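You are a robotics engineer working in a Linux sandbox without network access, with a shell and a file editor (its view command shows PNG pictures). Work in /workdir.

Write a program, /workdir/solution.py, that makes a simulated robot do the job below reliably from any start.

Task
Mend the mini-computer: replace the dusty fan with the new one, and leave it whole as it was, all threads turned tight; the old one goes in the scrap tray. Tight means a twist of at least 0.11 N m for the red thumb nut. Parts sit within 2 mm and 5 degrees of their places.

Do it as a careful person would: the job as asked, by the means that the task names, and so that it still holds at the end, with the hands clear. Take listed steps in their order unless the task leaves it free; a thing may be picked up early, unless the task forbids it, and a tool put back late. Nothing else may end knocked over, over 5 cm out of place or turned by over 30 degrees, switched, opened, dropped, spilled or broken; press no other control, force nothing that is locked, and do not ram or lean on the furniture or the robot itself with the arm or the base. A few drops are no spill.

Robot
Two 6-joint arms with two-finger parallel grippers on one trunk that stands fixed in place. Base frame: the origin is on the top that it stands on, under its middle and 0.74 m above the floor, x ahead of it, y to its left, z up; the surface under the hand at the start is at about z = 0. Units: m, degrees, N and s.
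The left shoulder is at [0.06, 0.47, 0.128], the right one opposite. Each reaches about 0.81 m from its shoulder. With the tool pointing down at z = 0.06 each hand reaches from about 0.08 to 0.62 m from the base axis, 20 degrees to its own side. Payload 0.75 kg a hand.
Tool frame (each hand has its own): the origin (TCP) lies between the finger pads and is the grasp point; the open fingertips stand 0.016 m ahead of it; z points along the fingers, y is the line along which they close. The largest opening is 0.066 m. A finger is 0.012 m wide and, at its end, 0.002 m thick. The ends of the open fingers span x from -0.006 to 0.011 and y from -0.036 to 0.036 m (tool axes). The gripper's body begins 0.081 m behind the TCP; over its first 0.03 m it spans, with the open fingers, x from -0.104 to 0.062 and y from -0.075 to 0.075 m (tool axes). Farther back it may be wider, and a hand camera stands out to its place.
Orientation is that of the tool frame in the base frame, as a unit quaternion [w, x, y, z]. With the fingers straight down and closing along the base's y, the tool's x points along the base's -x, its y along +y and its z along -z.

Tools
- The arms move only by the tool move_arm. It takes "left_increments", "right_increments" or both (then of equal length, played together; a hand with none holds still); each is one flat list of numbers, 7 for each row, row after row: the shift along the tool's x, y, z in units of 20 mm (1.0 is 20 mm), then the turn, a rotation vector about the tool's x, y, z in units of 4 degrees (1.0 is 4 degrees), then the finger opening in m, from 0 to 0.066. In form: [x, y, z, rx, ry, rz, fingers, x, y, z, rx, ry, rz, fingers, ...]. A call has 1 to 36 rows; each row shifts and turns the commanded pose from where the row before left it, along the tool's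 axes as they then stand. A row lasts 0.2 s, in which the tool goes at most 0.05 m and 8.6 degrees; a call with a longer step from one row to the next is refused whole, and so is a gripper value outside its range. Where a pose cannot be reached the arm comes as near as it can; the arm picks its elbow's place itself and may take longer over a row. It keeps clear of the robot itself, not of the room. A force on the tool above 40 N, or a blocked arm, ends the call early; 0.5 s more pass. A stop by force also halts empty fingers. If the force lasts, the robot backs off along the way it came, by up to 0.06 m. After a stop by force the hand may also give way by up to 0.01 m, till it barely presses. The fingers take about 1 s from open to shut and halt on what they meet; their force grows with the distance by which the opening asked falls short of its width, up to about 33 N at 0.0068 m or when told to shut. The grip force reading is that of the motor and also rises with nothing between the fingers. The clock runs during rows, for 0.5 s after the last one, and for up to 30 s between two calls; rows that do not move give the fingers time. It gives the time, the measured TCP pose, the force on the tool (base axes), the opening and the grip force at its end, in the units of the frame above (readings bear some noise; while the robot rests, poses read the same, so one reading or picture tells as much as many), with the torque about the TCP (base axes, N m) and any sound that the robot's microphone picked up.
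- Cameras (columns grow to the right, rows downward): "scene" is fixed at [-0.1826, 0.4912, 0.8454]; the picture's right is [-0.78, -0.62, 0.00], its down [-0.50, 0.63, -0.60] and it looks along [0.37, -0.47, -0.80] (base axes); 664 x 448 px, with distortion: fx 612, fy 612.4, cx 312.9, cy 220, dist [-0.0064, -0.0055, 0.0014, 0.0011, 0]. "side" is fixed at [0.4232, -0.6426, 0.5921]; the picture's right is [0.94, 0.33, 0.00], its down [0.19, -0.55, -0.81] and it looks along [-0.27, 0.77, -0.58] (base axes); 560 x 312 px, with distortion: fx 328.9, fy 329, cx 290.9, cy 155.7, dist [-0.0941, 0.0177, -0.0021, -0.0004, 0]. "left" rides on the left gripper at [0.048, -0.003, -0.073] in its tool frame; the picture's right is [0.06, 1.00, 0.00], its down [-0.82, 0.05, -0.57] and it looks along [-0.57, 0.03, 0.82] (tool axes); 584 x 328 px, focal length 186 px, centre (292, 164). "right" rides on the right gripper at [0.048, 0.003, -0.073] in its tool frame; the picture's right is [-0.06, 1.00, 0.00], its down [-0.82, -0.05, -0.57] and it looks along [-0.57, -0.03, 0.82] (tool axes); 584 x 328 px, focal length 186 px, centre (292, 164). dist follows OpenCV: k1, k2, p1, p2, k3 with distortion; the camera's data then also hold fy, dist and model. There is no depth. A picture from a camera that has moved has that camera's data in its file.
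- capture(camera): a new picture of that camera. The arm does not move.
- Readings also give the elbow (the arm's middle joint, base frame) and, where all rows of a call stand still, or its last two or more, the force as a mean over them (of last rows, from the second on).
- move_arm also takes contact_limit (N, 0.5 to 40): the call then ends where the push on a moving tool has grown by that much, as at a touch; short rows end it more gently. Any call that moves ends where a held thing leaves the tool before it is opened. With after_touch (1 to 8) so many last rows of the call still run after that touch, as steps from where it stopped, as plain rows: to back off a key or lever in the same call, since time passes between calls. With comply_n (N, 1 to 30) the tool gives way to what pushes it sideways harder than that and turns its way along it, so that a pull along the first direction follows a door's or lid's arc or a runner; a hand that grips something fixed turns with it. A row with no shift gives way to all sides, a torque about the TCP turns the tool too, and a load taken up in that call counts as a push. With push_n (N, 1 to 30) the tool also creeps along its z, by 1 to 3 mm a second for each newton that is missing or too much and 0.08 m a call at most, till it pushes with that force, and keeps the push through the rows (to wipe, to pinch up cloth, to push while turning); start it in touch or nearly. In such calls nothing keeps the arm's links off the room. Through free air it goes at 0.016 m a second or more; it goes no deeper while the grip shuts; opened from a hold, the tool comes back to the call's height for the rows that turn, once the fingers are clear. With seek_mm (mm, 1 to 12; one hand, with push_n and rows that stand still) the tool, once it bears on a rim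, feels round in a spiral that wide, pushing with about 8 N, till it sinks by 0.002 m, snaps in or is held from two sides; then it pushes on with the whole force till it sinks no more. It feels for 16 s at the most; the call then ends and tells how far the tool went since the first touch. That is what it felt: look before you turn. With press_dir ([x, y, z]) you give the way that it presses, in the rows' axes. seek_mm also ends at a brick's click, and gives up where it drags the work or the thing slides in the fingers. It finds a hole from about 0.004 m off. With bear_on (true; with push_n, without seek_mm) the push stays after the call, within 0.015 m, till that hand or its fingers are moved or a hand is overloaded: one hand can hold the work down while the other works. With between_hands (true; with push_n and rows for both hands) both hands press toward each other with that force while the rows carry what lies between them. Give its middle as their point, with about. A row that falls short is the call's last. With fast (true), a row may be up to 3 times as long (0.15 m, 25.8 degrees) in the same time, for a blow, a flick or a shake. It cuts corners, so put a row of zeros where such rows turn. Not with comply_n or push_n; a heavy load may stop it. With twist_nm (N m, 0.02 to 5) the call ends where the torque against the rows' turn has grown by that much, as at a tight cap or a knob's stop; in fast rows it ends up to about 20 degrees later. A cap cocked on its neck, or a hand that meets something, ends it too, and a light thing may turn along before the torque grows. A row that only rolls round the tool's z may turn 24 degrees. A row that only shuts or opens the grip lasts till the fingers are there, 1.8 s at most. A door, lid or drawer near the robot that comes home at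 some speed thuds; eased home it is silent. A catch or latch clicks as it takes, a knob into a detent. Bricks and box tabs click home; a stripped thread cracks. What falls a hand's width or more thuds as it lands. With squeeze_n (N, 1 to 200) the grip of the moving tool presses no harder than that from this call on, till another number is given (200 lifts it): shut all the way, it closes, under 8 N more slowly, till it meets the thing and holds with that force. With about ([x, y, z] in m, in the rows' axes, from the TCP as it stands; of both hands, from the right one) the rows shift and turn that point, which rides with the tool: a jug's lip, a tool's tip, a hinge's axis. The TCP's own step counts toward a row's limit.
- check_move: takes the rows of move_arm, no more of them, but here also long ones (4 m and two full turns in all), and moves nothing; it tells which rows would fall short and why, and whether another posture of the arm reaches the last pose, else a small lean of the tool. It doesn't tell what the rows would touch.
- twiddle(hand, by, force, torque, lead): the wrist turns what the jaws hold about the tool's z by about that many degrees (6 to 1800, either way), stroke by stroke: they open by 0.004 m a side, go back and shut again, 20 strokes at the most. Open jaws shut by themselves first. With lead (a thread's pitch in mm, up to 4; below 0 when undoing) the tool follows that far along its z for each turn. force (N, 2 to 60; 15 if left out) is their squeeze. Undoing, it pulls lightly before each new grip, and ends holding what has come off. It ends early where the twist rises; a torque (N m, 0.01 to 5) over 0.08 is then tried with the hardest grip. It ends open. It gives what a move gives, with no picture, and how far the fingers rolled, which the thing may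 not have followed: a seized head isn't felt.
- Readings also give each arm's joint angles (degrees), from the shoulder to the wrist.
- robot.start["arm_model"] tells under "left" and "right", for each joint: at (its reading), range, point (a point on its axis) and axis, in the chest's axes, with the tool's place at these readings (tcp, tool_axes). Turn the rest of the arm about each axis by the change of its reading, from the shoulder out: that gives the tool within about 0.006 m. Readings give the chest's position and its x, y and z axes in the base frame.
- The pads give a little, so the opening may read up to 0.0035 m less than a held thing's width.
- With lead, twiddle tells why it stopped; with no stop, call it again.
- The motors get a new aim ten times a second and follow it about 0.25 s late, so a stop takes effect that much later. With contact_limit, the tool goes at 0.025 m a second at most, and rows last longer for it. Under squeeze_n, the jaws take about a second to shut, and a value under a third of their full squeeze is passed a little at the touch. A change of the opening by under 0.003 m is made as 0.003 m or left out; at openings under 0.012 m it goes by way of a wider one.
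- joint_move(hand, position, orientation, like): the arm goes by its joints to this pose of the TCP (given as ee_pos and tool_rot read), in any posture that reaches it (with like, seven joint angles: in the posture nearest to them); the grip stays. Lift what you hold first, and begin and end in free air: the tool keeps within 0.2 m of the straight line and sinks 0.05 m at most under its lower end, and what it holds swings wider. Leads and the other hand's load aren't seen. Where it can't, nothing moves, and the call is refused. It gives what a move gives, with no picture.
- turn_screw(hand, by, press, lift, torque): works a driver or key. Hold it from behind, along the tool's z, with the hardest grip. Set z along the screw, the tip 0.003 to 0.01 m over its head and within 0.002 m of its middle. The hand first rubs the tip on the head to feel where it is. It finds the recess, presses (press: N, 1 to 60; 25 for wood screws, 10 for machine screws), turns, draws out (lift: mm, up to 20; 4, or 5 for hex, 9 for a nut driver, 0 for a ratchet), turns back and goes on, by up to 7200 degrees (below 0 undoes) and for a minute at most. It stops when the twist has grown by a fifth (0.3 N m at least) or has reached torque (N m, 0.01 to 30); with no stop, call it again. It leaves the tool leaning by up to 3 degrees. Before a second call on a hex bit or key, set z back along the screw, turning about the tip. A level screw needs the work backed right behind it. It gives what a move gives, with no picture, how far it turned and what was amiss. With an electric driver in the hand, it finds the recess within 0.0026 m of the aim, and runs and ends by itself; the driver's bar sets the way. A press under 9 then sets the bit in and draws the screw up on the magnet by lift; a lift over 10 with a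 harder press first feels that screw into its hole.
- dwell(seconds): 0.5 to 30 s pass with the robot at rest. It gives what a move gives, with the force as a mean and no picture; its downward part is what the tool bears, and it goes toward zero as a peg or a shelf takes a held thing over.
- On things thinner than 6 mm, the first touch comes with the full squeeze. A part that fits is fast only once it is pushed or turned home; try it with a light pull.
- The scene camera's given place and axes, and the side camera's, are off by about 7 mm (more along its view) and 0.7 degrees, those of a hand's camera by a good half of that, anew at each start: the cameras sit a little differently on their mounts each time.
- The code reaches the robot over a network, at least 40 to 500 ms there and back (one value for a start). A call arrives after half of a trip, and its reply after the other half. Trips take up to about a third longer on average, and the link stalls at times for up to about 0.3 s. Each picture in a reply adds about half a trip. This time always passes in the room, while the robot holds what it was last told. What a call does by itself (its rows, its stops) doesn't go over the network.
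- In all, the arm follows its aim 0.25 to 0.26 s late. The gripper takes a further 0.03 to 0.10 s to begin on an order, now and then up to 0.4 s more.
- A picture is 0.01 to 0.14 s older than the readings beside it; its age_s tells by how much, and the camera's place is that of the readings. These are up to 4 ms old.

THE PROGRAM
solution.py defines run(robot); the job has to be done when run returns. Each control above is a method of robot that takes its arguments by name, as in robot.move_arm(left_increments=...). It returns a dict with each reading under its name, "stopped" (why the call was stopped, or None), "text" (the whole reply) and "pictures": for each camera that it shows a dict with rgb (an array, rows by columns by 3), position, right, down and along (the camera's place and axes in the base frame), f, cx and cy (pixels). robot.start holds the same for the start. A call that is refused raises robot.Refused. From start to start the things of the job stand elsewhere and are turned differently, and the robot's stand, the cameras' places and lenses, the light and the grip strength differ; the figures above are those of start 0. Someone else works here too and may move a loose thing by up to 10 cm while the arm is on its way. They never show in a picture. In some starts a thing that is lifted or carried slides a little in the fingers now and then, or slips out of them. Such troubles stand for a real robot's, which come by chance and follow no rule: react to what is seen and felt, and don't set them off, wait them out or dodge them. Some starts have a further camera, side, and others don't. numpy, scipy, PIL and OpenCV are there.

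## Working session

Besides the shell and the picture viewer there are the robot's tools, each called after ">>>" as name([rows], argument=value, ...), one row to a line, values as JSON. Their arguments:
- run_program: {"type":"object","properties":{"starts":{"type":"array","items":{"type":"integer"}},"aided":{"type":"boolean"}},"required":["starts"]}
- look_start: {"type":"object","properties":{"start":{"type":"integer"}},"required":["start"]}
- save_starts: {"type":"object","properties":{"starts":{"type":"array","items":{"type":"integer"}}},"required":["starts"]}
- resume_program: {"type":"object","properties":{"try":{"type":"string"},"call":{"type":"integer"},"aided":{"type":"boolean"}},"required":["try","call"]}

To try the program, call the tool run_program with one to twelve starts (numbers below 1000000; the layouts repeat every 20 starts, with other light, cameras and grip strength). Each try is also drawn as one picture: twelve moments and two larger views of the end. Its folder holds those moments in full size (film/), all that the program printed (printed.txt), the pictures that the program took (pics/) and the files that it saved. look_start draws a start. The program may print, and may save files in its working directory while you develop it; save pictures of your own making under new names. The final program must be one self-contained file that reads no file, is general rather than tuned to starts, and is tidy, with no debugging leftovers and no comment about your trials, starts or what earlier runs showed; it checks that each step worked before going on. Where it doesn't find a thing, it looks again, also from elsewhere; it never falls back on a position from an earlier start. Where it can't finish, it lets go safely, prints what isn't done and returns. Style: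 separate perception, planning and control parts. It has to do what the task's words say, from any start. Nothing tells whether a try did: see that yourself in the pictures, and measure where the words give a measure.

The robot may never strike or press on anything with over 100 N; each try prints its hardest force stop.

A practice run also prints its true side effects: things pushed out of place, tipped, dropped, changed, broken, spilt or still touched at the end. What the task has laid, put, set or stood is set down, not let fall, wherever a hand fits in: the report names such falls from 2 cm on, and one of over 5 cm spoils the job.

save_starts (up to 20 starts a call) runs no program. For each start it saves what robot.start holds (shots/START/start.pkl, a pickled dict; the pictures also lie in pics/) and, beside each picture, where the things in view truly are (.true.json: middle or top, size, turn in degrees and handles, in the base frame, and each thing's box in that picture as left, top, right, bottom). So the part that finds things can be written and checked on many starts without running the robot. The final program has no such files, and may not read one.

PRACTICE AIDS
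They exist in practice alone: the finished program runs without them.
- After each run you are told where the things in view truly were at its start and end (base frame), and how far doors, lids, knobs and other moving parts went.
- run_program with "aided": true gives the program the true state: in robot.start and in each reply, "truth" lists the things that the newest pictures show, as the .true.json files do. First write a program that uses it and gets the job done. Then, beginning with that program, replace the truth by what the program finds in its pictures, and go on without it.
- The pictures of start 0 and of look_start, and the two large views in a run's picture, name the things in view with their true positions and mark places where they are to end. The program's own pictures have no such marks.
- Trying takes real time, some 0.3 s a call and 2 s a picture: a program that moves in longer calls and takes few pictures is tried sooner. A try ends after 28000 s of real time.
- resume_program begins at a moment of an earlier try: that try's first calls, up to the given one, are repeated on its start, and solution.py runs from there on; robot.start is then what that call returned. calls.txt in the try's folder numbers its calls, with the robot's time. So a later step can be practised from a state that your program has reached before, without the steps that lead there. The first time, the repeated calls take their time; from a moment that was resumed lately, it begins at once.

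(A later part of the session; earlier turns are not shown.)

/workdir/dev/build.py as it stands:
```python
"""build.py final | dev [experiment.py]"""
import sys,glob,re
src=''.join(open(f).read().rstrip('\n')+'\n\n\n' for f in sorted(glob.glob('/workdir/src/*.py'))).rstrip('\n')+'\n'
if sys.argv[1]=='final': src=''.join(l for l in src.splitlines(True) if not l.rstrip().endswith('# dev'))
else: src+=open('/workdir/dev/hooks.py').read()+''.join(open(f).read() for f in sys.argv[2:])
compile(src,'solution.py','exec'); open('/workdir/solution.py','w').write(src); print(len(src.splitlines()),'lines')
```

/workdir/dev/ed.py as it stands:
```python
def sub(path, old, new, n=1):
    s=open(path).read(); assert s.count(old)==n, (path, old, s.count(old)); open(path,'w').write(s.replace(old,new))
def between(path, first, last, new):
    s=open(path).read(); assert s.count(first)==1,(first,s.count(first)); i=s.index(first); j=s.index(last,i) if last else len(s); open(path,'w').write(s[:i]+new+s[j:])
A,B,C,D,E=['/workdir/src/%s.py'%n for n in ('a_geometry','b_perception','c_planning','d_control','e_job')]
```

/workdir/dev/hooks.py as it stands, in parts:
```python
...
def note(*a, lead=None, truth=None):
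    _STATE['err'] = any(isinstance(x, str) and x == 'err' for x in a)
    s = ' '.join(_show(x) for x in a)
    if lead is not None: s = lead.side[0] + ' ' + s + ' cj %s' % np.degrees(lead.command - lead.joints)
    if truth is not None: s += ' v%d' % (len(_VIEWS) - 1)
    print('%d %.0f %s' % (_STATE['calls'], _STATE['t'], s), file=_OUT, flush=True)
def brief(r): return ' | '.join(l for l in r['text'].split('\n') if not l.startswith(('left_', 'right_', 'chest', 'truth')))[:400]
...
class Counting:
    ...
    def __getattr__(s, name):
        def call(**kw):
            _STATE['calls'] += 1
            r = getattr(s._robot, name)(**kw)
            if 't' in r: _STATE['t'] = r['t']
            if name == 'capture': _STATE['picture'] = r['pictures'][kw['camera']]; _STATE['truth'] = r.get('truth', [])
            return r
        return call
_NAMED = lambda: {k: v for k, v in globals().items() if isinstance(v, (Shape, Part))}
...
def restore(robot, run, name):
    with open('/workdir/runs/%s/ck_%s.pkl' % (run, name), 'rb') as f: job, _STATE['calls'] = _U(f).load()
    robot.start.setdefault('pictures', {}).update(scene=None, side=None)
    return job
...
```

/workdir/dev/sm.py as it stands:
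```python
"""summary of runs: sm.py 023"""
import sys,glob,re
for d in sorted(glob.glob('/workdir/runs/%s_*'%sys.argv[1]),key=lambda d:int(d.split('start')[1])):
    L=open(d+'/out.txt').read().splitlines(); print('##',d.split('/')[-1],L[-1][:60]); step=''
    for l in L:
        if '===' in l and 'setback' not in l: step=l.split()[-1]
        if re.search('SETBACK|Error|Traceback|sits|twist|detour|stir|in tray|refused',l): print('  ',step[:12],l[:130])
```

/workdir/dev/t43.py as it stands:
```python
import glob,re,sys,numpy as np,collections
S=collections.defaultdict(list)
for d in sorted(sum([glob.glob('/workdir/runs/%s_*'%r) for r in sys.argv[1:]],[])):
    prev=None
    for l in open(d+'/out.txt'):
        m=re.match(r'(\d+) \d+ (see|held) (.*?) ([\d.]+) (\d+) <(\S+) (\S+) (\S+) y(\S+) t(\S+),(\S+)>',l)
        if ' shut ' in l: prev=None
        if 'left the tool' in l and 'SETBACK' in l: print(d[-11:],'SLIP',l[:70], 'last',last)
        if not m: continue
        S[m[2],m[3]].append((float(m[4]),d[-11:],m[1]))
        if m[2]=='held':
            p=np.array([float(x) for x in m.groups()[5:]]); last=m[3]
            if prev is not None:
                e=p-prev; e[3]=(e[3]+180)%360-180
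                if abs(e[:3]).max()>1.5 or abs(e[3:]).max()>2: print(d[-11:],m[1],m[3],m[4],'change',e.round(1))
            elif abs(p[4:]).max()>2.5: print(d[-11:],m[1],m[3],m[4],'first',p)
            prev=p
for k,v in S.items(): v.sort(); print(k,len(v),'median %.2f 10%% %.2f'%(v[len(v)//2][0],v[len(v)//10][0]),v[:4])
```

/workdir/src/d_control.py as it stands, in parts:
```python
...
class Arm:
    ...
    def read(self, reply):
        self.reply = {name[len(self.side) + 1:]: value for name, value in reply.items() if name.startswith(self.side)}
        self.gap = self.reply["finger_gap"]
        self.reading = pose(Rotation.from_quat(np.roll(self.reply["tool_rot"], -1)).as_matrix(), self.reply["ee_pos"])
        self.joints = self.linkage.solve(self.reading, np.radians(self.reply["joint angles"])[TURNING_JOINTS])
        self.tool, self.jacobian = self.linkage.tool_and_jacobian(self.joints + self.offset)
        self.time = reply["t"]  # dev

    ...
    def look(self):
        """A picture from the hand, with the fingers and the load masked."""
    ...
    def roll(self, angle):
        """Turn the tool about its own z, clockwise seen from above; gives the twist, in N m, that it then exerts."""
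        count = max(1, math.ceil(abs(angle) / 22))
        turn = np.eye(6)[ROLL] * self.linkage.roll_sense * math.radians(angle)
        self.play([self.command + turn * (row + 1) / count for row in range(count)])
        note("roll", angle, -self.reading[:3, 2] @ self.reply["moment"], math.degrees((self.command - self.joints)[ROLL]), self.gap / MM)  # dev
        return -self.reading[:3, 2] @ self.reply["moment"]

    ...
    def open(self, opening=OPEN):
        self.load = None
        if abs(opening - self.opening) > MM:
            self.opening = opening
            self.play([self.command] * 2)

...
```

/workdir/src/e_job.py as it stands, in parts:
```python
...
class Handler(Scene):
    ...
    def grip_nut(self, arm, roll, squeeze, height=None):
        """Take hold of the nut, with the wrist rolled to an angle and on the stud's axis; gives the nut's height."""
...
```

```bash
cd /workdir; python3 dev/sm.py 025 | cut -c1-150; python3 dev/t43.py 025 | cut -c1-200; grep -h "on pins" runs/025_*/out.txt; grep -h BEARS runs/025_*/out.txt | cut -c1-200
```

```text
## 025_start20 487 818 end; real 910.47
   scrap_old_fa 162 294 in tray <0.2 3.7 4.2 y-89.5 t-0.1,0.3>
   fit_new_fan 215 393 sits new fan <-0.2 0.5 -0.0 y-0.0 t0.0,0.0>
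   put_lid_on 263 495 sits lid <0.3 -0.1 0.5 y-0.1 t-0.1,-0.2>
   put_nut_on 304 577 sits thumb nut <0.2 -0.3 -0.4 y-0.0 t-0.7,-0.8>
   tighten_nut 396 708 twist 0.08 idle -0.02
   tighten_nut 409 722 twist 0.06 idle -0.02
   tighten_nut 433 749 twist 0.07 idle -0.02
   tighten_nut 454 773 twist 0.06 idle -0.02
   tighten_nut 482 806 twist 0.27 idle -0.02
## 025_start21 380 601 end; real 680.09
   scrap_old_fa 142 243 in tray <2.5 3.1 3.1 y-89.5 t0.5,-0.4>
   fit_new_fan 195 330 sits new fan <-0.2 0.4 -0.0 y-0.1 t0.1,0.1>
   put_lid_on 235 395 sits lid <0.6 -0.3 0.1 y0.1 t-0.1,-0.3>
   put_nut_on 273 464 sits thumb nut <-1.0 0.1 0.5 y0.0 t-0.0,-0.7>
   tighten_nut 376 590 twist 0.19 idle 0.03
## 025_start22 123 201 end; real 280.69
   take_nut_off 93 153 SETBACK the left arm stopped short: stopped in row 4 (left hand): the held thing left the tool; the commanded pose is now t
   take_nut_off 98 164 SETBACK the thumb nut is not where it was
   take_nut_off 105 174 SETBACK the thumb nut is not where it was
   take_nut_off 112 184 SETBACK the thumb nut is not where it was
   take_nut_off 119 194 SETBACK the thumb nut is not where it was
## 025_start23 605 856 end; real 910.61
   scrap_old_fa 136 222 in tray <4.7 1.1 2.6 y-90.3 t0.1,-0.4>
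   fit_new_fan 154 260 detour <270.0 -175.0 0.0 y0.0 t0.0,0.0>
   fit_new_fan 217 362 sits new fan <-0.3 0.1 -0.0 y0.1 t-0.0,0.1>
   put_lid_on 258 425 sits lid <-0.1 0.5 2.7 y0.2 t-0.1,-1.8>
   put_lid_on 258 425 SETBACK the lid does not sit properly
   put_lid_on 334 551 sits lid <-0.3 -0.3 0.3 y-0.1 t-0.1,0.4>
   put_nut_on 372 622 sits thumb nut <-0.5 -0.2 -0.3 y0.0 t0.0,-0.6>
   tighten_nut 436 701 twist 0.10 idle -0.02
   tighten_nut 449 712 twist 0.06 idle -0.02
   tighten_nut 472 732 twist 0.09 idle -0.02
   tighten_nut 485 743 twist 0.07 idle -0.02
   tighten_nut 511 766 twist 0.07 idle -0.02
   tighten_nut 524 777 twist 0.09 idle -0.02
   tighten_nut 538 789 twist 0.11 idle -0.02
   tighten_nut 551 800 twist 0.10 idle -0.02
   tighten_nut 564 811 twist 0.10 idle -0.02
   tighten_nut 577 822 twist 0.09 idle -0.02
   tighten_nut 601 847 twist 0.28 idle -0.02
## 025_start24 222 397 end; real 413.17
   take_lid_off 100 185 detour <135.0 -50.0 0.0 y0.0 t0.0,0.0>
   scrap_old_fa 149 268 in tray <4.5 3.0 4.1 y-89.8 t-0.1,-0.3>
   fit_new_fan 162 292 SETBACK the new fan is not where it was
   fit_new_fan 175 315 SETBACK the new fan is not where it was
   fit_new_fan 188 338 SETBACK the new fan is not where it was
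   fit_new_fan 202 362 SETBACK the new fan is not where it was
   fit_new_fan 219 390 SETBACK the new fan is not where it was
## 025_start25 398 682 end; real 734.23
   scrap_old_fa 112 207 detour <90.0 -195.0 0.0 y0.0 t0.0,0.0>
   scrap_old_fa 152 280 in tray <1.6 1.6 4.7 y90.0 t0.5,-0.4>
   fit_new_fan 195 365 sits new fan <-0.5 0.4 0.1 y-0.0 t0.0,0.0>
   put_lid_on 235 434 sits lid <-0.0 -1.0 0.2 y0.1 t-0.3,-0.1>
   put_nut_on 274 512 sits thumb nut <-0.4 0.2 0.1 y0.0 t0.4,-1.6>
   tighten_nut 394 671 twist 0.20 idle 0.04
## 025_start26 516 826 end; real 883.58
   take_lid_off 116 209 detour <120.0 -75.0 0.0 y0.0 t0.0,0.0>
   scrap_old_fa 163 291 in tray <-0.6 3.2 4.6 y-90.3 t0.2,0.7>
   fit_new_fan 213 385 sits new fan <-0.3 0.3 -0.2 y0.1 t0.0,0.1>
   put_lid_on 224 401 detour <95.0 -105.0 0.0 y0.0 t0.0,0.0>
   put_lid_on 239 425 detour <95.0 -105.0 0.0 y0.0 t0.0,0.0>
   put_lid_on 262 474 sits lid <-0.2 0.1 0.6 y0.1 t-0.2,-0.2>
   put_nut_on 301 555 sits thumb nut <-0.5 -0.1 0.6 y-0.0 t0.2,-1.1>
   tighten_nut 408 701 twist 0.04 idle 0.01
   tighten_nut 435 731 twist 0.07 idle 0.01
   tighten_nut 449 746 twist 0.09 idle 0.01
   tighten_nut 468 768 twist 0.10 idle 0.01
   tighten_nut 485 787 twist 0.09 idle 0.01
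   tighten_nut 499 801 twist 0.12 idle 0.01
   tighten_nut 512 814 twist 0.33 idle 0.01
## 025_start27 444 716 end; real 841.98
   scrap_old_fa 162 276 in tray <-4.6 1.6 3.4 y-90.2 t-0.2,0.7>
   fit_new_fan 163 279 detour <315.0 -415.0 0.0 y0.0 t0.0,0.0>
   fit_new_fan 213 377 sits new fan <-0.3 -0.5 -0.2 y-0.1 t-0.0,-0.0>
   put_lid_on 256 455 stir 1.00 [195.13   2.86  68.5 ] lean 0.66
   put_lid_on 261 461 sits lid <0.1 -0.4 0.2 y0.1 t-0.4,-0.3>
   put_nut_on 303 546 sits thumb nut <0.3 0.1 -0.1 y-0.0 t0.1,-0.9>
   tighten_nut 392 658 twist 0.00 idle 0.03
   tighten_nut 427 695 twist 0.15 idle 0.03
   tighten_nut 440 707 twist 0.24 idle 0.03
## 025_start28 447 713 end; real 791.42
   scrap_old_fa 169 303 in tray <1.0 1.8 5.6 y-90.1 t0.1,-0.1>
   fit_new_fan 222 396 sits new fan <0.5 -0.1 -0.1 y-0.1 t0.0,-0.0>
   put_lid_on 271 472 sits lid <0.2 -0.4 0.7 y0.0 t-0.7,-0.3>
   put_nut_on 310 545 sits thumb nut <0.4 -0.1 -1.9 y-0.0 t-0.3,-0.3>
   tighten_nut 429 688 twist 0.14 idle 0.04
   tighten_nut 442 700 twist 0.26 idle 0.04
## 025_start33 318 675 end; real 656.26
   scrap_old_fa 158 325 in tray <2.4 2.5 4.6 y-89.9 t0.3,-0.4>
   fit_new_fan 208 433 sits new fan <-0.3 0.5 0.1 y-0.0 t0.0,0.0>
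   put_lid_on 251 515 sits lid <-0.4 0.1 0.1 y0.2 t-0.1,-0.1>
   put_nut_on 252 521 detour <245.0 145.0 0.0 y0.0 t0.0,0.0>
   put_nut_on 268 558 SETBACK the thumb nut has moved
   put_nut_on 277 576 detour <30.0 90.0 0.0 y0.0 t0.0,0.0>
   put_nut_on 280 586 SETBACK the left arm stopped short: out of reach
   put_nut_on 289 604 detour <30.0 90.0 0.0 y0.0 t0.0,0.0>
   put_nut_on 292 614 SETBACK the left arm stopped short: out of reach
   put_nut_on 300 630 detour <30.0 90.0 0.0 y0.0 t0.0,0.0>
   put_nut_on 303 641 SETBACK the left arm stopped short: out of reach
   put_nut_on 311 657 detour <30.0 90.0 0.0 y0.0 t0.0,0.0>
   put_nut_on 314 667 SETBACK the left arm stopped short: out of reach
## 025_start35 469 792 end; real 825.67
   take_nut_off 69 129 detour <290.0 -200.0 0.0 y0.0 t0.0,0.0>
   take_lid_off 84 162 detour <275.0 -190.0 0.0 y0.0 t0.0,0.0>
   scrap_old_fa 118 225 detour <275.0 230.0 0.0 y0.0 t0.0,0.0>
   scrap_old_fa 149 275 in tray <2.1 3.4 4.8 y-89.8 t-0.1,-0.0>
   fit_new_fan 199 363 sits new fan <-0.2 0.5 -0.1 y0.1 t0.1,0.1>
   put_lid_on 230 412 SETBACK the right arm stopped short: stopped in row 6 (right hand): the held thing left the tool; the commanded pose is no
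   put_lid_on 305 546 sits lid <0.6 0.4 0.7 y0.1 t-0.1,-0.3>
   put_nut_on 313 560 detour <270.0 -175.0 0.0 y0.0 t0.0,0.0>
   put_nut_on 327 589 detour <270.0 -175.0 0.0 y0.0 t0.0,0.0>
   put_nut_on 346 637 sits thumb nut <-0.6 -0.4 -0.1 y-0.0 t-0.3,-0.8>
   tighten_nut 465 781 twist 0.16 idle 0.06
## 025_start37 397 774 end; real 828.16
   scrap_old_fa 144 295 in tray <2.8 1.9 2.8 y-90.3 t-0.2,-0.5>
   fit_new_fan 193 392 sits new fan <0.2 -0.2 -0.1 y0.3 t-0.1,0.1>
   put_lid_on 208 424 SETBACK the lid has moved
   put_lid_on 254 518 sits lid <0.6 0.3 -0.1 y0.1 t-0.0,-0.1>
   put_nut_on 291 594 sits thumb nut <0.1 -0.3 0.1 y-0.0 t-0.2,-1.0>
   tighten_nut 393 763 twist 0.17 idle 0.01
025_start21 129 dusty fan 0.85 change [ 0.6  0.2  1.9  0.5 -0.5  3.7]
025_start21 177 new fan 0.77 change [ 0.3  0.   1.7  0.  -0.4  2.6]
025_start22 SLIP 93 153 SETBACK the left arm stopped short: stopped in row 4 (left hand last thumb nut
025_start23 124 dusty fan 0.88 change [ 0.4  0.   1.4 -0.3 -0.1  2.9]
025_start23 311 lid 0.96 first [-20.2   0.1  44.1  -0.1  -0.2   3.6]
025_start24 136 dusty fan 0.86 change [ 0.5  0.   2.7  0.  -0.1  3.9]
025_start25 102 lid 0.31 change [-13.8  -8.2  16.   -0.9  -1.3  -0.2]
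025_start27 117 lid 1.00 change [1.4 0.  7.1 0.1 0.1 2.3]
025_start27 194 new fan 0.83 change [0.3 0.  1.4 0.1 0.1 2.2]
025_start35 177 new fan 0.77 change [0.3 0.  1.  0.  0.  2.3]
025_start35 223 lid 0.36 change [-6.8  4.4 13.3  0.1  0.   1.2]
025_start35 225 lid 0.40 change [  6.2  -4.9 -13.5   2.1  -2.1  -2.3]
025_start35 227 lid 1.00 change [ 1.4  0.6  6.  -2.2  2.   2.5]
025_start35 SLIP 230 412 SETBACK the right arm stopped short: stopped in row 6 (right h last lid
('see', 'lid') 420 median 1.00 10% 0.98 [(0.78, '025_start28', '15'), (0.8, '025_start28', '12'), (0.81, '025_start28', '58'), (0.88, '025_start28', '312')]
('held', 'thumb nut') 68 median 1.00 10% 0.93 [(0.81, '025_start22', '91'), (0.88, '025_start25', '274'), (0.89, '025_start28', '310'), (0.9, '025_start28', '294')]
('see', 'thumb nut') 44 median 1.00 10% 0.94 [(0.44, '025_start22', '105'), (0.45, '025_start22', '119'), (0.46, '025_start22', '112'), (0.6, '025_start22', '98')]
('held', 'lid') 74 median 0.96 10% 0.90 [(0.31, '025_start25', '102'), (0.36, '025_start35', '223'), (0.4, '025_start35', '225'), (0.84, '025_start33', '235')]
('see', 'computer') 166 median 0.93 10% 0.88 [(0.8, '025_start35', '201'), (0.8, '025_start35', '262'), (0.81, '025_start33', '211'), (0.82, '025_start28', '225')]
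('held', 'dusty fan') 44 median 0.88 10% 0.78 [(0.73, '025_start27', '153'), (0.76, '025_start25', '137'), (0.77, '025_start27', '146'), (0.78, '025_start21', '127')]
('see', 'scrap tray') 22 median 1.00 10% 0.88 [(0.69, '025_start28', '158'), (0.87, '025_start28', '156'), (0.88, '025_start35', '137'), (0.98, '025_start35', '139')]
('see', 'dusty fan') 11 median 0.90 10% 0.87 [(0.87, '025_start24', '149'), (0.87, '025_start28', '169'), (0.88, '025_start33', '158'), (0.9, '025_start21', '142')]
('see', 'new fan') 43 median 0.93 10% 0.43 [(0.17, '025_start24', '188'), (0.18, '025_start24', '219'), (0.21, '025_start24', '162'), (0.33, '025_start24', '202')]
('held', 'new fan') 44 median 0.77 10% 0.62 [(0.56, '025_start25', '182'), (0.57, '025_start35', '184'), (0.58, '025_start20', '201'), (0.62, '025_start23', '202')]
215 393 on pins 0.68 <-15.8 -0.5 23.0 y180.0 t-0.0,-0.0>
195 330 on pins 0.81 <-15.8 -0.4 23.0 y179.9 t-0.1,-0.1>
217 362 on pins 0.78 <-16.3 0.1 23.0 y0.1 t-0.0,0.1>
195 365 on pins 0.63 <-15.5 -0.4 23.1 y180.0 t-0.0,-0.0>
213 385 on pins 0.74 <-15.7 -0.3 22.8 y-179.9 t-0.0,-0.1>
213 377 on pins 0.79 <-15.7 0.5 22.8 y179.9 t0.0,0.0>
222 396 on pins 0.70 <-16.5 0.1 22.9 y179.9 t-0.0,0.0>
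208 433 on pins 0.82 <-15.7 -0.5 23.1 y180.0 t-0.0,-0.0>
199 363 on pins 0.82 <-15.8 -0.5 22.9 y-179.9 t-0.1,-0.1>
193 392 on pins 0.70 <-16.2 0.2 22.9 y-179.7 t0.1,-0.1>
```

```bash
cd /workdir && cut -c1-190 runs/025_start22/out.txt | grep -v " sink " | tail -90
```

```text
23 40 shut 49.20 15.50 [ 286.75 -275.96   26.15]
24 43 r go 1 [ 286.75 -275.96   46.15] err [ 1.62 -0.85  1.39 -0.17  0.35  0.12] fz [-8.9]  cj [-0.29 -1.43 -0.96  0.47  0.47 -0.63]
25 46 r go 1 [ 285.13 -275.11  103.08] err [ 1.73 -1.93 -0.35 -0.21 -0.52 -0.55] fz [-3.4]  cj [ 0.06 -0.04 -0.75 -0.08  0.13  0.02]
26 46 held new fan 0.84 94 <1.5 0.1 19.5 y0.1 t-0.4,0.4>
26 46 hand for lid [ 31.34 -90.    33.2  -90.  ] [ 31.34 -90.    33.2  -90.  ]
26 46 spot for new fan <300.0 30.0 0.0 y0.0 t0.0,0.0>
27 50 r go 1 [300.06  31.36 102.91] err [ 0.86 -0.88  3.7   0.45 -0.12  0.57] fz [-4.7]  cj [-0.09 -0.73 -0.19  0.   -0.22 -0.35]
28 52 r go 1 [300.06  31.36  64.55] err [ 0.46  1.04  1.9   0.56  0.1  -0.18] fz [3.3]  cj [-0.06 -0.79 -0.18  0.11 -0.43 -0.17]
29 52 held new fan 0.86 96 <1.6 0.0 19.4 y0.1 t-0.5,0.5>
30 55 r go 1 [300.02  31.42  29.45] err [-0.33 -1.24 -2.61 -0.33  0.29 -0.23] fz [4.3]  cj [-0.13 -0.54 -0.04 -0.15 -0.34  0.17]
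40 70 r go 2 [299.8   30.03  48.45] err [-1.2  -1.74 -3.13  1.05 -0.58 -0.21] fz [-1.8, -2.6]  cj [-0.05 -0.54 -0.58 -0.05  0.04 -0.11]
41 70 see new fan 0.91 125 <299.8 28.6 -0.5 y84.0 t-0.5,-0.6> v6
41 70 hand for new fan [32.27 24.01] [ 33.18 -90.  ]
41 70 === take_nut_off
42 72 r go 1 [300.99  31.77 102.  ] err [ 0.42 -1.58  1.86  1.25 -0.32  0.12] fz [-5.3]  cj [-0.09 -0.49 -0.74 -0.03  0.05 -0.25]
43 77 r go 1 [ 323.99 -417.2   200.  ] err [-2.48  2.83  0.88 -0.03  0.14 -0.17] fz [-6.2]  cj [ 0.56 -1.72 -0.65  0.11  0.38  0.61]
44 80 l go 1 [178.9  120.58 150.  ] err [-1.5  -1.52  1.7  -0.25  0.04 -0.19] fz [-4.2]  cj [ 0.33 -0.05 -0.87  0.02  0.3   0.02]
45 80 mount 0.91 <45.1 -0.6 -72.3 y86.4 t-2.1,-32.5>
45 80 see lid 1.00 256 <171.7 125.5 26.9 y-19.3 t0.2,0.1> v7
46 82 l go 1 [209.85 111.45 124.  ] err [ 0.54  1.55 -1.57  0.25  0.03  0.25] fz [-2.3]  cj [-0.18 -0.03 -0.58  0.01 -0.37  0.34]
47 84 roll 159.80 0.02 -0.76 65.90
48 84 see lid 1.00 207 <172.7 126.5 27.3 y-19.0 t-0.1,0.2> v8
49 86 l go 1 [210.94 113.6  114.  ] err [ 0.89  1.76  0.17  0.3   0.34 -0.14] fz [4.2]  cj [-0.11 -0.33 -0.04 -0.29 -0.03  0.28]
50 86 see lid 1.00 179 <172.9 127.1 27.2 y-19.2 t-0.0,0.1> v9
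51 88 l go 1 [210.87 113.96  96.  ] err [ 0.27  0.93 -0.02 -0.2  -0.17 -0.1 ] fz [5.9]  cj [-0.23 -0.31  0.35 -0.08 -0.4  -0.11]
53 90 roll 0.92 -0.01 -0.29 35.90
54 90 see lid 1.00 151 <173.2 127.0 26.9 y-19.2 t-0.1,0.1> v10
54 90 nut 0.97 <40.0 -0.1 49.9 y0.0 t-0.1,-0.0>
60 98 l go 5 [211.13 114.06  71.42] err [ 0.42  0.5  -1.03 -0.48 -0.39  0.16] fz [5.4, -2.1, -3.3, 4.0, -1.9, -1.2]  cj [ 0.34 -0.62 -0.41 -0.24 -0.3   0.66]
62 101 shut 18.80 32.90 [211.71 113.66  72.85]
63 104 roll -320 0.03 0.65 18.80
65 109 roll 320.63 0.05 -0.93 35.70
66 109 see lid 1.00 144 <173.3 127.6 27.0 y-19.2 t0.1,0.0> v11
66 109 nut 0.96 <41.2 -0.4 52.4 y-0.0 t0.0,0.0>
69 113 l go 3 [211.15 114.18  73.92] err [-0.75  0.31 -0.53  0.02 -0.2  -0.15] fz [0.0, -1.1, -6.6]  cj [-0.04 -1.97 -0.67  0.01  0.21  0.02]
71 115 shut 18.20 33.40 [211.69 113.58  74.74]
72 119 roll -320 0.02 1.05 18.20
74 124 roll 320.42 -0.00 -0.53 36.30
75 124 see lid 0.99 143 <173.5 127.1 26.9 y-19.1 t-0.1,-0.0> v12
75 124 nut 0.95 <40.0 -0.0 51.3 y-0.0 t0.1,0.0>
76 125 l go 1 [211.19 114.13  75.5 ] err [-0.63  0.5   0.03  0.16 -0.15 -0.  ] fz [-2.4]  cj [ 0.03 -1.16 -0.19 -0.    0.32  0.08]
78 128 shut 19.20 16.00 [211.73 113.63  75.57]
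79 132 roll -320 -0.03 0.64 19.20
81 137 roll 320.65 -0.04 -0.26 36.10
82 137 see lid 0.98 143 <173.2 127.3 26.9 y-19.2 t-0.0,-0.1> v13
82 137 nut 0.93 <40.0 0.0 51.9 y-0.0 t-0.0,0.0>
84 139 shut 18.60 33.40 [211.17 113.92  76.17]
85 142 roll -320 -0.06 0.46 18.60
86 144 l go 1 [211.17 113.91  84.67] err [ 1.59 -2.61  3.21 -1.44 -0.69 -0.25] fz [-13.1]  cj [-0.12 -1.24 -1.25 -0.06  0.22  0.23]
87 144 see lid 1.00 164 <172.7 129.2 29.6 y-17.7 t-0.6,-2.2> v14
89 148 l go 2 [209.58 116.52 101.46] err [ 0.49 -0.21  3.81 -0.64 -0.34 -0.1 ] fz [-19.6, -18.9]  cj [-0.14 -3.54 -1.17 -0.07  0.13  0.13]
90 149 l go 1 [209.09 116.73 105.72] err [ 1.81 -2.39  4.65 -0.97 -0.06 -0.25] fz [-11.1]  cj [ 0.06 -3.28 -0.24  0.1  -0.39  0.01]
91 149 held thumb nut 0.81 51 <-0.5 -0.7 26.1 y113.0 t0.1,-0.1>
91 149 hand for lid [ 31.2  -90.    33.34 -90.  ] [ 31.2  -90.    33.34 -90.  ]
91 149 spot for thumb nut <160.0 -20.0 0.0 y0.0 t0.0,0.0>
92 152 t: 152.0 | left joints allow a turn about the tool's z of: [330.0, -10.0] | stopped in row 4 (left hand): the held thing left the tool; the commanded pose is now the measured one
93 153 SETBACK the left arm stopped short: stopped in row 4 (left hand): the held thing left the tool; the commanded pose is now the measured one
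93 153 === setback93
96 157 l go 1 [211.69 113.33 130.  ] err [-1.21  1.79 -1.48  0.38  0.56 -0.01] fz [-6.2]  cj [ 0.03 -1.69 -0.91  0.02  0.38  0.19]
96 157 hand for thumb nut [ 34.64 -90.  ] [ 34.64 -90.  ]
97 164 l go 1 [212.03 114.53 133.5 ] err [ 0.73  2.09 -1.98  0.07  0.23 -0.35] fz [1.8]  cj [-0.04 -1.48 -0.39 -0.07 -0.02 -0.2 ]
98 164 see thumb nut 0.60 53 <218.5 111.3 12.0 y-18.4 t0.0,0.0> v16
98 164 SETBACK the thumb nut is not where it was
98 164 === setback98
101 170 l go 2 [323.99 417.2  200.  ] err [ 1.34 -0.94 -3.79  0.14  0.84  0.07] fz [-6.4, 4.0]  cj [-0.15  0.45 -0.34  0.09  0.28  0.  ]
103 170 spot thumb nut <227.2 108.2 -15.5 y-21.1 t-0.1,0.2>
103 170 hand for thumb nut [ 34.58 -90.  ] [ 34.58 -90.  ]
104 174 l go 1 [227.16 108.24 121.5 ] err [-0.55 -1.93  3.83 -0.45 -0.29 -0.09] fz [-3.2]  cj [ 0.29  0.17 -1.29  0.01  0.41 -0.03]
105 174 see thumb nut 0.44 39 <234.8 102.8 -0.0 y-11.6 t0.0,0.0> v17
105 174 SETBACK the thumb nut is not where it was
105 174 === setback105
107 176 l go 1 [227.71 109.97 130.  ] err [-1.21  2.99  0.53 -0.45 -0.29 -0.01] fz [-4.2]  cj [ 0.03 -0.53 -1.43  0.06  0.69 -0.01]
108 180 l go 1 [323.99 417.2  200.  ] err [-0.36  1.36 -2.28  0.07  0.16  0.18] fz [-6.2]  cj [-0.39 -1.28 -1.03  0.02  0.42 -0.25]
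110 180 spot thumb nut <227.2 108.2 -15.5 y24.5 t-0.2,0.1>
110 180 hand for thumb nut [ 34.99 -90.  ] [ 34.99 -90.  ]
111 184 l go 1 [227.19 108.19 121.5 ] err [ 0.18  1.73 -0.27  0.03 -0.03  0.26] fz [-3.4]  cj [ 0.18 -0.07 -1.04 -0.02  0.29 -0.09]
112 184 see thumb nut 0.46 41 <231.3 101.7 -0.0 y31.4 t0.0,0.0> v18
112 184 SETBACK the thumb nut is not where it was
112 184 === setback112
114 186 l go 1 [227.11 106.26 130.  ] err [-0.6   1.4   0.03 -0.19 -0.16  0.09] fz [-4.5]  cj [-0.1  -0.71 -1.02 -0.06  0.53  0.06]
115 190 l go 1 [323.99 417.2  200.  ] err [-0.66 -0.34 -0.88 -0.06 -0.06 -0.16] fz [-5.4]  cj [-0.33 -1.42 -0.73 -0.01  0.3  -0.19]
117 190 spot thumb nut <227.2 108.2 -15.5 y1.4 t-0.1,0.1>
117 190 hand for thumb nut [ 34.8 -90. ] [ 34.8 -90. ]
118 194 l go 1 [227.19 108.21 121.5 ] err [-2.01 -0.36  0.02  0.1   0.07 -0.09] fz [-2.6]  cj [ 0.45 -0.09 -1.    0.01  0.42  0.09]
119 194 see thumb nut 0.45 40 <236.4 104.9 0.0 y5.8 t0.0,0.0> v19
119 194 SETBACK the thumb nut is not where it was
119 194 === setback119
121 197 l go 1 [229.41 107.77 130.  ] err [-0.6   0.7   0.93 -0.11 -0.07 -0.16] fz [-4.6]  cj [ 0.07 -0.8  -1.08 -0.    0.51 -0.01]
123 201 l go 1 [323.99 417.2  200.  ] err [ 2.24 -1.35 -4.38  0.07  0.16 -0.16] fz [-7.0]  cj [-0.11 -0.75 -0.84  0.05 -0.23 -0.03]
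123 201 end; real 280.69
```

```bash
cd /workdir && cat > dev/tw.py <<'EOF'
import sys,glob,re
for d in sorted(sum([glob.glob('/workdir/runs/%s*'%r) for r in sys.argv[1:]],[])):
    L=open(d+'/out.txt').read().split('=== tighten_nut')
    if len(L)<2: continue
    print('\n##',d[-11:],end=' ')
    for l in L[1].splitlines():
        w=l.split()
        if len(w)<3: continue
        if w[2]=='roll' and float(w[3]) in (6,20,80): print('%d'%round(100*float(w[4])),end=' ')
        if w[2]=='nut': print('\n   h%s'%w[6],end=' ')
        if w[2]=='shut': print('F%s:'%w[4][:2],end=' ')
        if w[2]=='twist': print('=> %s'%w[3],end=' ')
        if w[2]=='SETBACK': print(l[:80],end=' ')
EOF
python3 dev/tw.py 025
```

```text
## 025_start20 4 -2 1 -2 -2 0 -2 -1 
   h54.1 F18: -1 2 3 3 
   h53.4 F18: 7 
   h53.3 F18: 4 4 8 
   h52.8 F19: 2 6 
   h52.5 F18: 6 
   h52.4 F19: 4 -3 3 2 
   h51.8 F18: 3 3 6 
   h51.2 F18: 3 6 4 8 4 -2 6 1 => 0.08 
   h51.2 F25: 2 4 3 3 4 3 3 5 => 0.06 
   h51.1 F26: 4 2 3 3 4 6 
   h50.9 F25: 2 2 5 3 5 5 3 6 => 0.07 
   h50.8 F25: 6 
   h50.8 F25: 0 3 2 4 7 3 1 -2 => 0.06 
   h50.7 F25: 3 4 3 9 
   h50.6 F26: 16 22 22 25 30 23 16 11 => 0.27 
## 025_start21 -3 9 4 4 0 5 3 2 
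   h53.4 F20: 4 9 3 4 
   h52.8 F21: 2 10 5 5 
   h52.2 F20: -3 5 6 5 
   h51.6 F18: 2 10 7 8 
   h50.9 F21: 2 2 0 1 2 -1 7 5 3 1 -1 0 1 -3 -1 -3 
   h50.3 F18: 1 1 1 10 0 -1 7 1 -2 4 0 -1 6 18 
   h49.8 F21: 19 17 22 22 21 13 18 18 => 0.19 
## 025_start23 2 -3 -3 2 0 2 -4 -3 
   h53.3 F17: 2 10 
   h53.0 F17: 5 7 
   h52.8 F20: 5 4 8 
   h52.2 F20: 1 9 
   h52.0 F20: 0 -1 2 6 
   h51.3 F17: -1 6 2 10 9 6 6 3 => 0.10 
   h51.3 F30: 4 9 3 5 4 -1 2 2 => 0.06 
   h51.2 F29: 3 2 0 1 10 
   h50.9 F30: 5 4 8 4 3 4 5 7 => 0.09 
   h50.8 F30: 3 6 5 -1 2 0 1 0 => 0.07 
   h50.8 F29: 2 1 -1 3 2 2 9 
   h50.5 F30: 6 5 4 6 2 7 6 4 => 0.07 
   h50.4 F30: 4 6 4 5 5 9 6 7 => 0.09 
   h50.3 F29: 7 8 10 9 5 3 4 10 => 0.11 
   h50.2 F29: 7 9 5 7 6 3 8 5 => 0.10 
   h50.2 F30: 6 9 6 7 6 5 9 5 => 0.10 
   h50.0 F29: 7 7 9 7 8 6 3 5 => 0.09 
   h51.7 F30: 0 22 
   h49.8 F30: 23 21 12 21 29 20 26 18 => 0.28 
## 025_start25 6 -1 10 3 6 1 1 6 
   h53.3 F20: -3 4 7 0 
   h52.7 F19: 1 1 7 2 
   h52.1 F21: -2 7 6 7 
   h51.5 F19: 3 2 1 5 2 1 -2 2 -1 -1 2 6 -2 7 6 5 
   h50.8 F19: 0 6 0 -2 -3 1 0 7 3 1 -3 -1 7 4 -1 2 
   h50.1 F20: 3 2 4 1 -2 -1 -5 -3 6 0 1 4 14 
   h49.8 F18: 16 14 19 24 22 24 16 13 => 0.20 
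## 025_start26 1 0 -3 5 1 -2 2 3 
   h53.7 F19: 8 
   h53.5 F19: 8 
   h53.4 F19: -2 4 6 3 
   h52.8 F19: 0 3 -1 2 
   h52.1 F19: 2 -3 8 
   h51.7 F18: 10 
   h51.5 F19: -2 8 5 0 
   h51.0 F18: 4 4 12 
   h50.9 F19: 5 4 4 -1 0 -4 1 1 => 0.04 
   h50.7 F19: 2 3 5 -1 8 
   h50.5 F19: 6 8 9 6 8 6 3 7 => 0.07 
   h50.4 F25: 12 -2 8 1 10 1 -1 2 => 0.09 
   h50.4 F32: 3 12 9 11 8 7 10 6 => 0.10 
   h50.3 F33: 5 6 1 7 9 7 6 10 => 0.09 
   h50.2 F32: 5 9 10 10 13 13 8 18 => 0.12 
   h50.1 F32: 18 25 26 33 33 34 34 1 => 0.33 
## 025_start27 0 1 7 5 0 4 3 5 
   h53.8 F19: 6 4 1 6 
   h53.2 F19: 0 8 2 7 
   h52.5 F18: 0 0 2 4 
   h51.9 F19: 1 5 1 0 
   h51.2 F19: 5 3 0 4 0 1 2 5 6 3 6 1 -3 -2 2 10 
   h50.6 F18: 1 2 4 1 3 0 4 4 => 0.00 
   h50.6 F18: 3 2 3 2 0 5 3 6 4 10 18 
   h50.3 F18: 9 15 18 17 14 18 13 20 => 0.15 
   h50.2 F26: 28 19 18 19 27 30 21 23 => 0.24 
## 025_start28 7 5 5 2 2 5 3 3 
   h52.9 F19: 10 3 3 1 
   h52.3 F19: 5 7 2 3 
   h51.6 F18: 0 3 5 6 
   h51.1 F18: 5 -1 2 5 2 5 7 5 6 6 5 1 4 1 4 5 
   h50.5 F18: 0 4 3 3 3 6 3 6 1 5 1 5 7 6 1 0 
   h49.8 F19: 4 3 3 5 6 6 5 5 6 6 3 7 18 
   h49.5 F19: 12 9 9 16 14 18 19 17 => 0.14 
   h49.4 F25: 22 29 27 22 16 11 22 33 => 0.26 
## 025_start35 7 4 8 2 7 7 3 5 
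   h53.3 F19: -4 6 1 5 
   h52.8 F18: 3 5 3 1 
   h52.1 F19: 8 6 7 9 
   h51.4 F19: 2 5 1 0 -1 -1 2 1 6 1 3 7 7 7 5 8 
   h50.8 F19: 2 10 3 1 3 -1 -1 3 1 4 9 1 8 3 9 9 
   h50.2 F19: 4 -3 13 0 0 5 2 1 7 3 1 7 9 22 
   h49.7 F19: 12 22 26 21 21 15 12 22 => 0.16 
## 025_start37 -2 1 3 3 3 -2 1 -2 
   h54.2 F17: 6 -3 6 3 
   h53.7 F17: 7 2 3 3 
   h53.1 F17: 3 4 4 -2 
   h52.3 F17: 4 -1 -1 2 
   h51.8 F18: -1 4 0 2 
   h51.2 F18: 5 1 7 1 2 -1 8 2 3 1 0 1 15 
   h50.7 F17: 3 13 17 18 19 13 6 10 => 0.17 
```

```bash
cd /workdir && tail -22 runs/025_start26/out.txt | cut -c1-150; tail -5 runs/025_start26/calls.txt | cut -c1-300; cat runs/025_start26/printed.txt | tail -5; echo; tail -22 runs/025_start37/out.txt | cut -c1-150; ls runs/025_start26 runs/025_start26/film
```

```text
496 798 roll 6 0.13 0.86 18.90
497 799 roll 6 0.13 1.05 18.90
498 800 roll 6 0.08 1.08 18.90
499 801 roll 6 0.18 1.02 18.90
499 801 twist 0.12 idle 0.01
501 804 roll -48.77 -0.08 -0.79 35.80
502 804 see lid 1.00 138 <156.2 -34.1 26.7 y-60.8 t0.0,-0.0> v79
502 804 nut 1.00 <40.0 -0.0 50.1 y-0.0 t0.0,-0.0>
504 806 shut 18.20 32.60 [175.89 -68.56  72.17]
505 808 roll 6 0.18 0.82 18.20
506 808 roll 6 0.25 1.24 18.20
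507 809 roll 6 0.26 1.24 18.20
508 810 roll 6 0.33 1.35 18.40
509 811 roll 6 0.33 1.62 18.40
510 812 roll 6 0.34 1.78 18.60
511 813 roll 6 0.34 1.70 18.60
512 814 roll 6 0.01 0.92 18.60
512 814 twist 0.33 idle 0.01
512 814 === withdraw
515 819 r go 1 [179.78 -72.45 130.  ] err [-0.26  0.6  -1.57 -0.2   0.16 -0.16] fz [-6.9]  cj [-0.03 -2.27 -0.93  0.07  0.56  0.15]
516 826 r go 1 [ 323.98 -417.21  200.  ] err [ 3.4   2.04 -3.27  0.11  0.65  0.11] fz [-6.9]  cj [ 0.07 -1.08 -1.36 -0.02  0.42  0.31]
516 826 end; real 883.58
512 813.9 s move_arm
513 814.8 s move_arm
514 816.5 s move_arm
515 819.0 s move_arm
516 825.6 s move_arm
Done: the new fan is in, the lid is on, the thumb nut is tight and the dusty fan is in the scrap tray.

373 734 roll 20 0.01 -0.78 18.90
374 735 roll 20 0.00 -0.83 18.90
375 736 roll 20 0.01 -1.06 18.90
376 737 roll 20 0.15 -1.19 18.90
378 742 roll -260.88 0.00 0.68 35.80
379 742 see lid 1.00 182 <187.0 42.7 27.2 y-143.5 t-0.0,-0.1> v74
379 742 nut 0.99 <40.0 0.0 50.7 y-0.0 t-0.0,0.0>
383 750 l go 4 [154.74  18.95  72.23] err [ 0.5   0.25 -0.57  0.47  0.17 -0.16] fz [1.1, 1.9, -3.6, 1.4]  cj [-0.   -1.36 -0.02  0.17 -0.09 -0.11]
385 753 shut 19.20 17.30 [154.24  18.61  72.89]
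386 755 roll 6 0.03 -0.56 18.90
387 756 roll 6 0.13 -1.14 18.60
388 757 roll 6 0.17 -1.10 18.60
389 758 roll 6 0.18 -1.33 18.60
390 759 roll 6 0.19 -1.13 18.90
391 761 roll 6 0.13 -1.13 18.90
392 762 roll 6 0.06 -0.80 18.60
393 763 roll 6 0.10 -0.42 18.20
393 763 twist 0.17 idle 0.01
393 763 === withdraw
396 769 l go 1 [150.43  17.2  130.  ] err [ 0.48  0.27  2.73  0.2  -0.09 -0.05] fz [-6.3]  cj [ 0.07 -2.6  -0.82  0.04  0.65 -0.14]
397 774 l go 1 [324.   417.21 200.  ] err [ 2.44  0.09 -1.52  0.03  0.16  0.06] fz [-4.7]  cj [-0.32  0.21 -1.06  0.3   0.46 -0.3 ]
397 774 end; real 828.16
runs/025_start26:
calls.txt
ck_fit_new_fan.pkl
ck_lay_new_fan_ready.pkl
ck_put_lid_on.pkl
ck_put_nut_on.pkl
ck_scrap_old_fan.pkl
ck_survey.pkl
ck_take_lid_off.pkl
ck_take_nut_off.pkl
ck_tighten_nut.pkl
ck_withdraw.pkl
film
film.png
out.txt
pics
printed.txt
solution.py
views.pkl

runs/025_start26/film:
00_0s.png
01_39s.png
02_61s.png
03_99s.png
04_143s.png
05_200s.png
06_252s.png
07_356s.png
08_495s.png
09_645s.png
10_716s.png
11_826s.png
```

```bash
cd /workdir && cat dev/x3.py | head -30; cat > dev/x4.py <<'EOF'
def nut_turn(job, arm):
    arm.look(); t={x['name']:x for x in _STATE['truth']}
    return [(k[:8],t[k].get('turn', t[k].get('turned')), t[k].get('middle')) for k in t if k in('red thumb nut','finned lid')]
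def experiment(robot):
    job = restore(robot, RUN, 'withdraw'); arm=job.out[0]
    raw=robot._robot; move=raw.move_arm
    note(_STATE.get('truth'))
    for sq in (22, 28, 34, 60, 60):
        job.grip_nut(arm, -160, sq)
        note('truth', nut_turn(job, arm))
        for k in range(8):
            arm.roll(6); note('   ', _STATE['text'])
        note('truth', nut_turn(job, arm))
RUN='025_start26'
EOF
python3 - <<'EOF'
exec(open('/workdir/dev/ed.py').read())
sub('/workdir/dev/hooks.py',"            if 't' in r: _STATE['t'] = r['t']\n","""            if 't' in r: _STATE['t'] = r['t']
            _STATE['text'] = ' | '.join(l for l in brief(r).split(' | ') if not l.startswith(('t:', 'left joints allow', 'right joints allow', 'stops so far', 'hardest press')))
            if _STATE['text'] and name == 'move_arm' and not r['stopped']: note('TEXT', _STATE['text'][:200])
""")
EOF
python3 dev/build.py dev dev/x4.py
```

```text
def experiment(robot):
    job = restore(robot, '019_start3', 'final'); arm = job.out[0]
    arm.read(robot.dwell(seconds=0.5)); arm.resync()
    def tr():
        v=arm.look(); T={t['name']:t for t in _STATE['truth']}
        return [T[n]['yaw'] for n in ('red thumb nut','mini-computer') if n in T], T['mini-computer']['centre']
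    for lim in (0.05,0.08,0.11,0.14,0.17,0.2,0.25):
        job.grip_nut(arm, -60, 0.050, squeeze=200); r0=arm.rolled(); note('before',tr())
        r=robot.move_arm(left_increments=[0,0,0,0,0,0.5,0]*20, twist_nm=lim); arm.read(r)
        note(lim,'rolled',arm.rolled()-r0,'tau',arm.reading[:3,2]@arm.reply['moment'],arm.gap/MM,tr(),r['stopped'],'|',brief(r)[:200])
        arm.resync()
    checkpoint(job, 'final')
1596 lines
```

>>> resume_program(try="025_start26", call=512, aided=true)

```text
start 26: the program ran to its end; ended at 900 s after 85 calls; force stops 0; side effects: pc nut is still touched; picture: runs/026_start26/film.png
truly, at the start (base frame, m): mini-computer middle [0.156, -0.037, 0.029], turned -55.0 degrees; new fan middle [0.305, -0.32, 0.016], turned 66.0 degrees; finned lid middle [0.156, -0.037, 0.046], turned -55.0 degrees; red thumb nut middle [0.178, -0.07, 0.058], turned -55.0 degrees; scrap top [0.351, 0.31, 0.004], turned -96.0 degrees; new parts tray middle [0.354, -0.268, 0.008], turned -88.0 degrees; mini-computer leaflet middle [0.544, -0.036, 0.133], turned -89.0 degrees; scrap tray middle [0.351, 0.31, 0.014], turned -96.0 degrees
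truly, at the end (base frame, m): mini-computer middle [0.149, -0.046, 0.029], turned -66.0 degrees; new fan middle [0.142, -0.032, 0.029], turned 114.0 degrees; finned lid middle [0.149, -0.046, 0.046], turned -66.0 degrees; red thumb nut middle [0.165, -0.082, 0.058], turned 23.0 degrees; dusty fan middle [0.347, 0.309, 0.01], turned -6.0 degrees; scrap top [0.351, 0.31, 0.004], turned -96.0 degrees; scrap tray middle [0.351, 0.31, 0.014], turned -96.0 degrees; new parts tray middle [0.354, -0.268, 0.008], turned -88.0 degrees; mini-computer leaflet middle [0.544, -0.036, 0.133], turned -89.0 degrees
```

```bash
cd /workdir; cut -c1-230 runs/026_start26/out.txt | grep -v "^[0-9]* [0-9]*     $" | head -120
```

```text
512 0 []
514 816 roll -48.67 -0.03 -0.61 36.50
515 816 see lid 1.00 142 <156.0 -34.4 26.9 y-61.2 t0.0,-0.0> v0
515 816 nut 1.00 <40.0 -0.0 50.1 y-0.0 t-0.0,0.0>
516 819 r go 1 [175.3  -69.51  71.63] err [-0.31 -0.3  -0.66 -0.03 -0.09 -0.26] fz [-1.8]  cj [ 0.18 -1.3  -0.62  0.13  0.61  0.15]
518 822 shut 18.60 19.30 [175.89 -68.52  72.59]
519 822 truth [('finned l', None, None), ('red thum', None, None)]
520 823 roll 6 0.23 1.16 18.70
521 824 roll 6 0.26 1.34 18.90
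522 824 roll 6 0.07 0.82 18.70
523 825 roll 6 0.14 0.75 18.20
524 826 roll 6 0.12 0.94 18.20
525 828 roll 6 0.15 0.50 17.40
526 829 roll 6 -0.01 0.07 16.50
527 830 roll 6 0.03 0.41 15.80
528 830 truth [('finned l', None, None), ('red thum', None, None)]
530 833 roll -49.11 -0.06 -0.56 35.70
531 833 see lid 1.00 150 <154.6 -36.1 26.9 y-63.1 t-0.0,-0.0> v3
531 833 nut 1.00 <39.9 -0.0 50.2 y-0.0 t-0.0,-0.0>
534 838 r go 3 [172.7  -71.73  71.68] err [ 0.06  0.46 -0.56 -0.23  0.55  0.04] fz [-1.5, -0.5, -3.6]  cj [ 0.18 -2.24 -0.1  -0.08  0.15 -0.12]
536 841 shut 18.60 25.20 [172.54 -72.31  72.23]
537 841 truth [('finned l', None, None), ('red thum', None, None)]
538 842 roll 6 0.18 1.12 18.60
539 843 roll 6 0.30 1.33 18.60
540 844 roll 6 0.22 1.21 18.90
541 845 roll 6 0.06 0.67 18.60
542 846 roll 6 0.12 0.93 18.20
543 847 roll 6 0.16 1.16 18.20
544 848 roll 6 0.06 0.73 17.80
545 849 roll 6 0.05 -0.04 16.80
546 849 truth [('finned l', None, None), ('red thum', None, None)]
548 852 roll -49.63 0.02 -0.53 35.70
549 852 see lid 1.00 141 <153.8 -37.6 27.1 y-65.5 t0.1,-0.0> v6
549 852 nut 1.00 <40.0 -0.0 50.1 y-0.0 t0.0,-0.1>
550 854 r go 1 [170.33 -74.19  71.64] err [-0.09  0.52 -0.22  0.26 -0.35 -0.  ] fz [-0.8]  cj [ 0.29 -1.3  -0.09  0.02  0.43  0.05]
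552 857 shut 18.70 33.60 [170.2  -74.74  71.63]
553 857 truth [('finned l', None, None), ('red thum', None, None)]
554 858 roll 6 0.09 0.64 18.60
555 859 roll 6 0.32 1.38 18.40
556 860 roll 6 0.34 1.67 18.40
557 861 roll 6 0.27 1.51 18.70
558 862 roll 6 0.08 0.81 18.40
559 863 roll 6 0.16 0.82 18.10
560 864 roll 6 0.23 1.25 18.10
561 865 roll 6 0.10 0.87 17.40
562 865 truth [('finned l', None, None), ('red thum', None, None)]
564 868 roll -47.88 0.01 -0.46 35.50
565 868 see lid 1.00 137 <152.0 -39.5 26.9 y-67.3 t-0.1,-0.0> v9
565 868 nut 1.00 <39.9 -0.0 50.1 y0.0 t-0.0,-0.0>
567 871 r go 2 [167.44 -76.31  71.65] err [ 0.18 -0.2  -0.66 -0.46  0.05 -0.06] fz [-1.6, -1.7]  cj [ 0.32 -2.2  -0.4  -0.2   0.29  0.08]
569 874 shut 18.90 33.00 [167.63 -76.73  72.66]
570 874 truth [('finned l', None, None), ('red thum', None, None)]
571 875 roll 6 0.10 1.02 18.70
572 876 roll 6 0.16 1.01 18.40
573 877 roll 6 0.31 1.55 18.40
574 878 roll 6 0.25 1.50 18.60
575 878 roll 6 0.21 1.10 18.60
576 879 roll 6 0.10 0.70 18.20
577 880 roll 6 0.21 0.86 18.10
578 881 roll 6 0.17 0.91 17.40
579 881 truth [('finned l', None, None), ('red thum', None, None)]
581 885 roll -49.40 -0.03 -0.74 35.50
582 885 see lid 1.00 139 <150.7 -40.8 26.9 y-69.1 t-0.0,0.1> v12
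582 885 nut 1.00 <39.9 -0.1 50.2 y0.0 t-0.0,-0.0>
585 890 r go 3 [165.08 -78.12  71.65] err [ 0.24  0.01  0.26  0.02 -0.41 -0.46] fz [1.3, 0.1, 2.4]  cj [ 0.06 -1.24 -0.03 -0.36  0.22  0.25]
587 892 shut 18.90 33.10 [164.95 -78.99  71.6 ]
588 892 truth [('finned l', None, None), ('red thum', None, None)]
589 893 roll 6 0.22 0.98 18.90
590 894 roll 6 0.17 1.17 18.60
591 895 roll 6 0.18 0.99 18.40
592 896 roll 6 0.32 1.90 18.60
593 897 roll 6 0.29 1.78 18.60
594 898 roll 6 0.18 1.25 18.60
595 898 roll 6 0.10 1.18 18.20
596 900 roll 6 0.20 1.19 18.10
597 900 truth [('finned l', None, None), ('red thum', None, None)]
597 900 end; real 89.46
```

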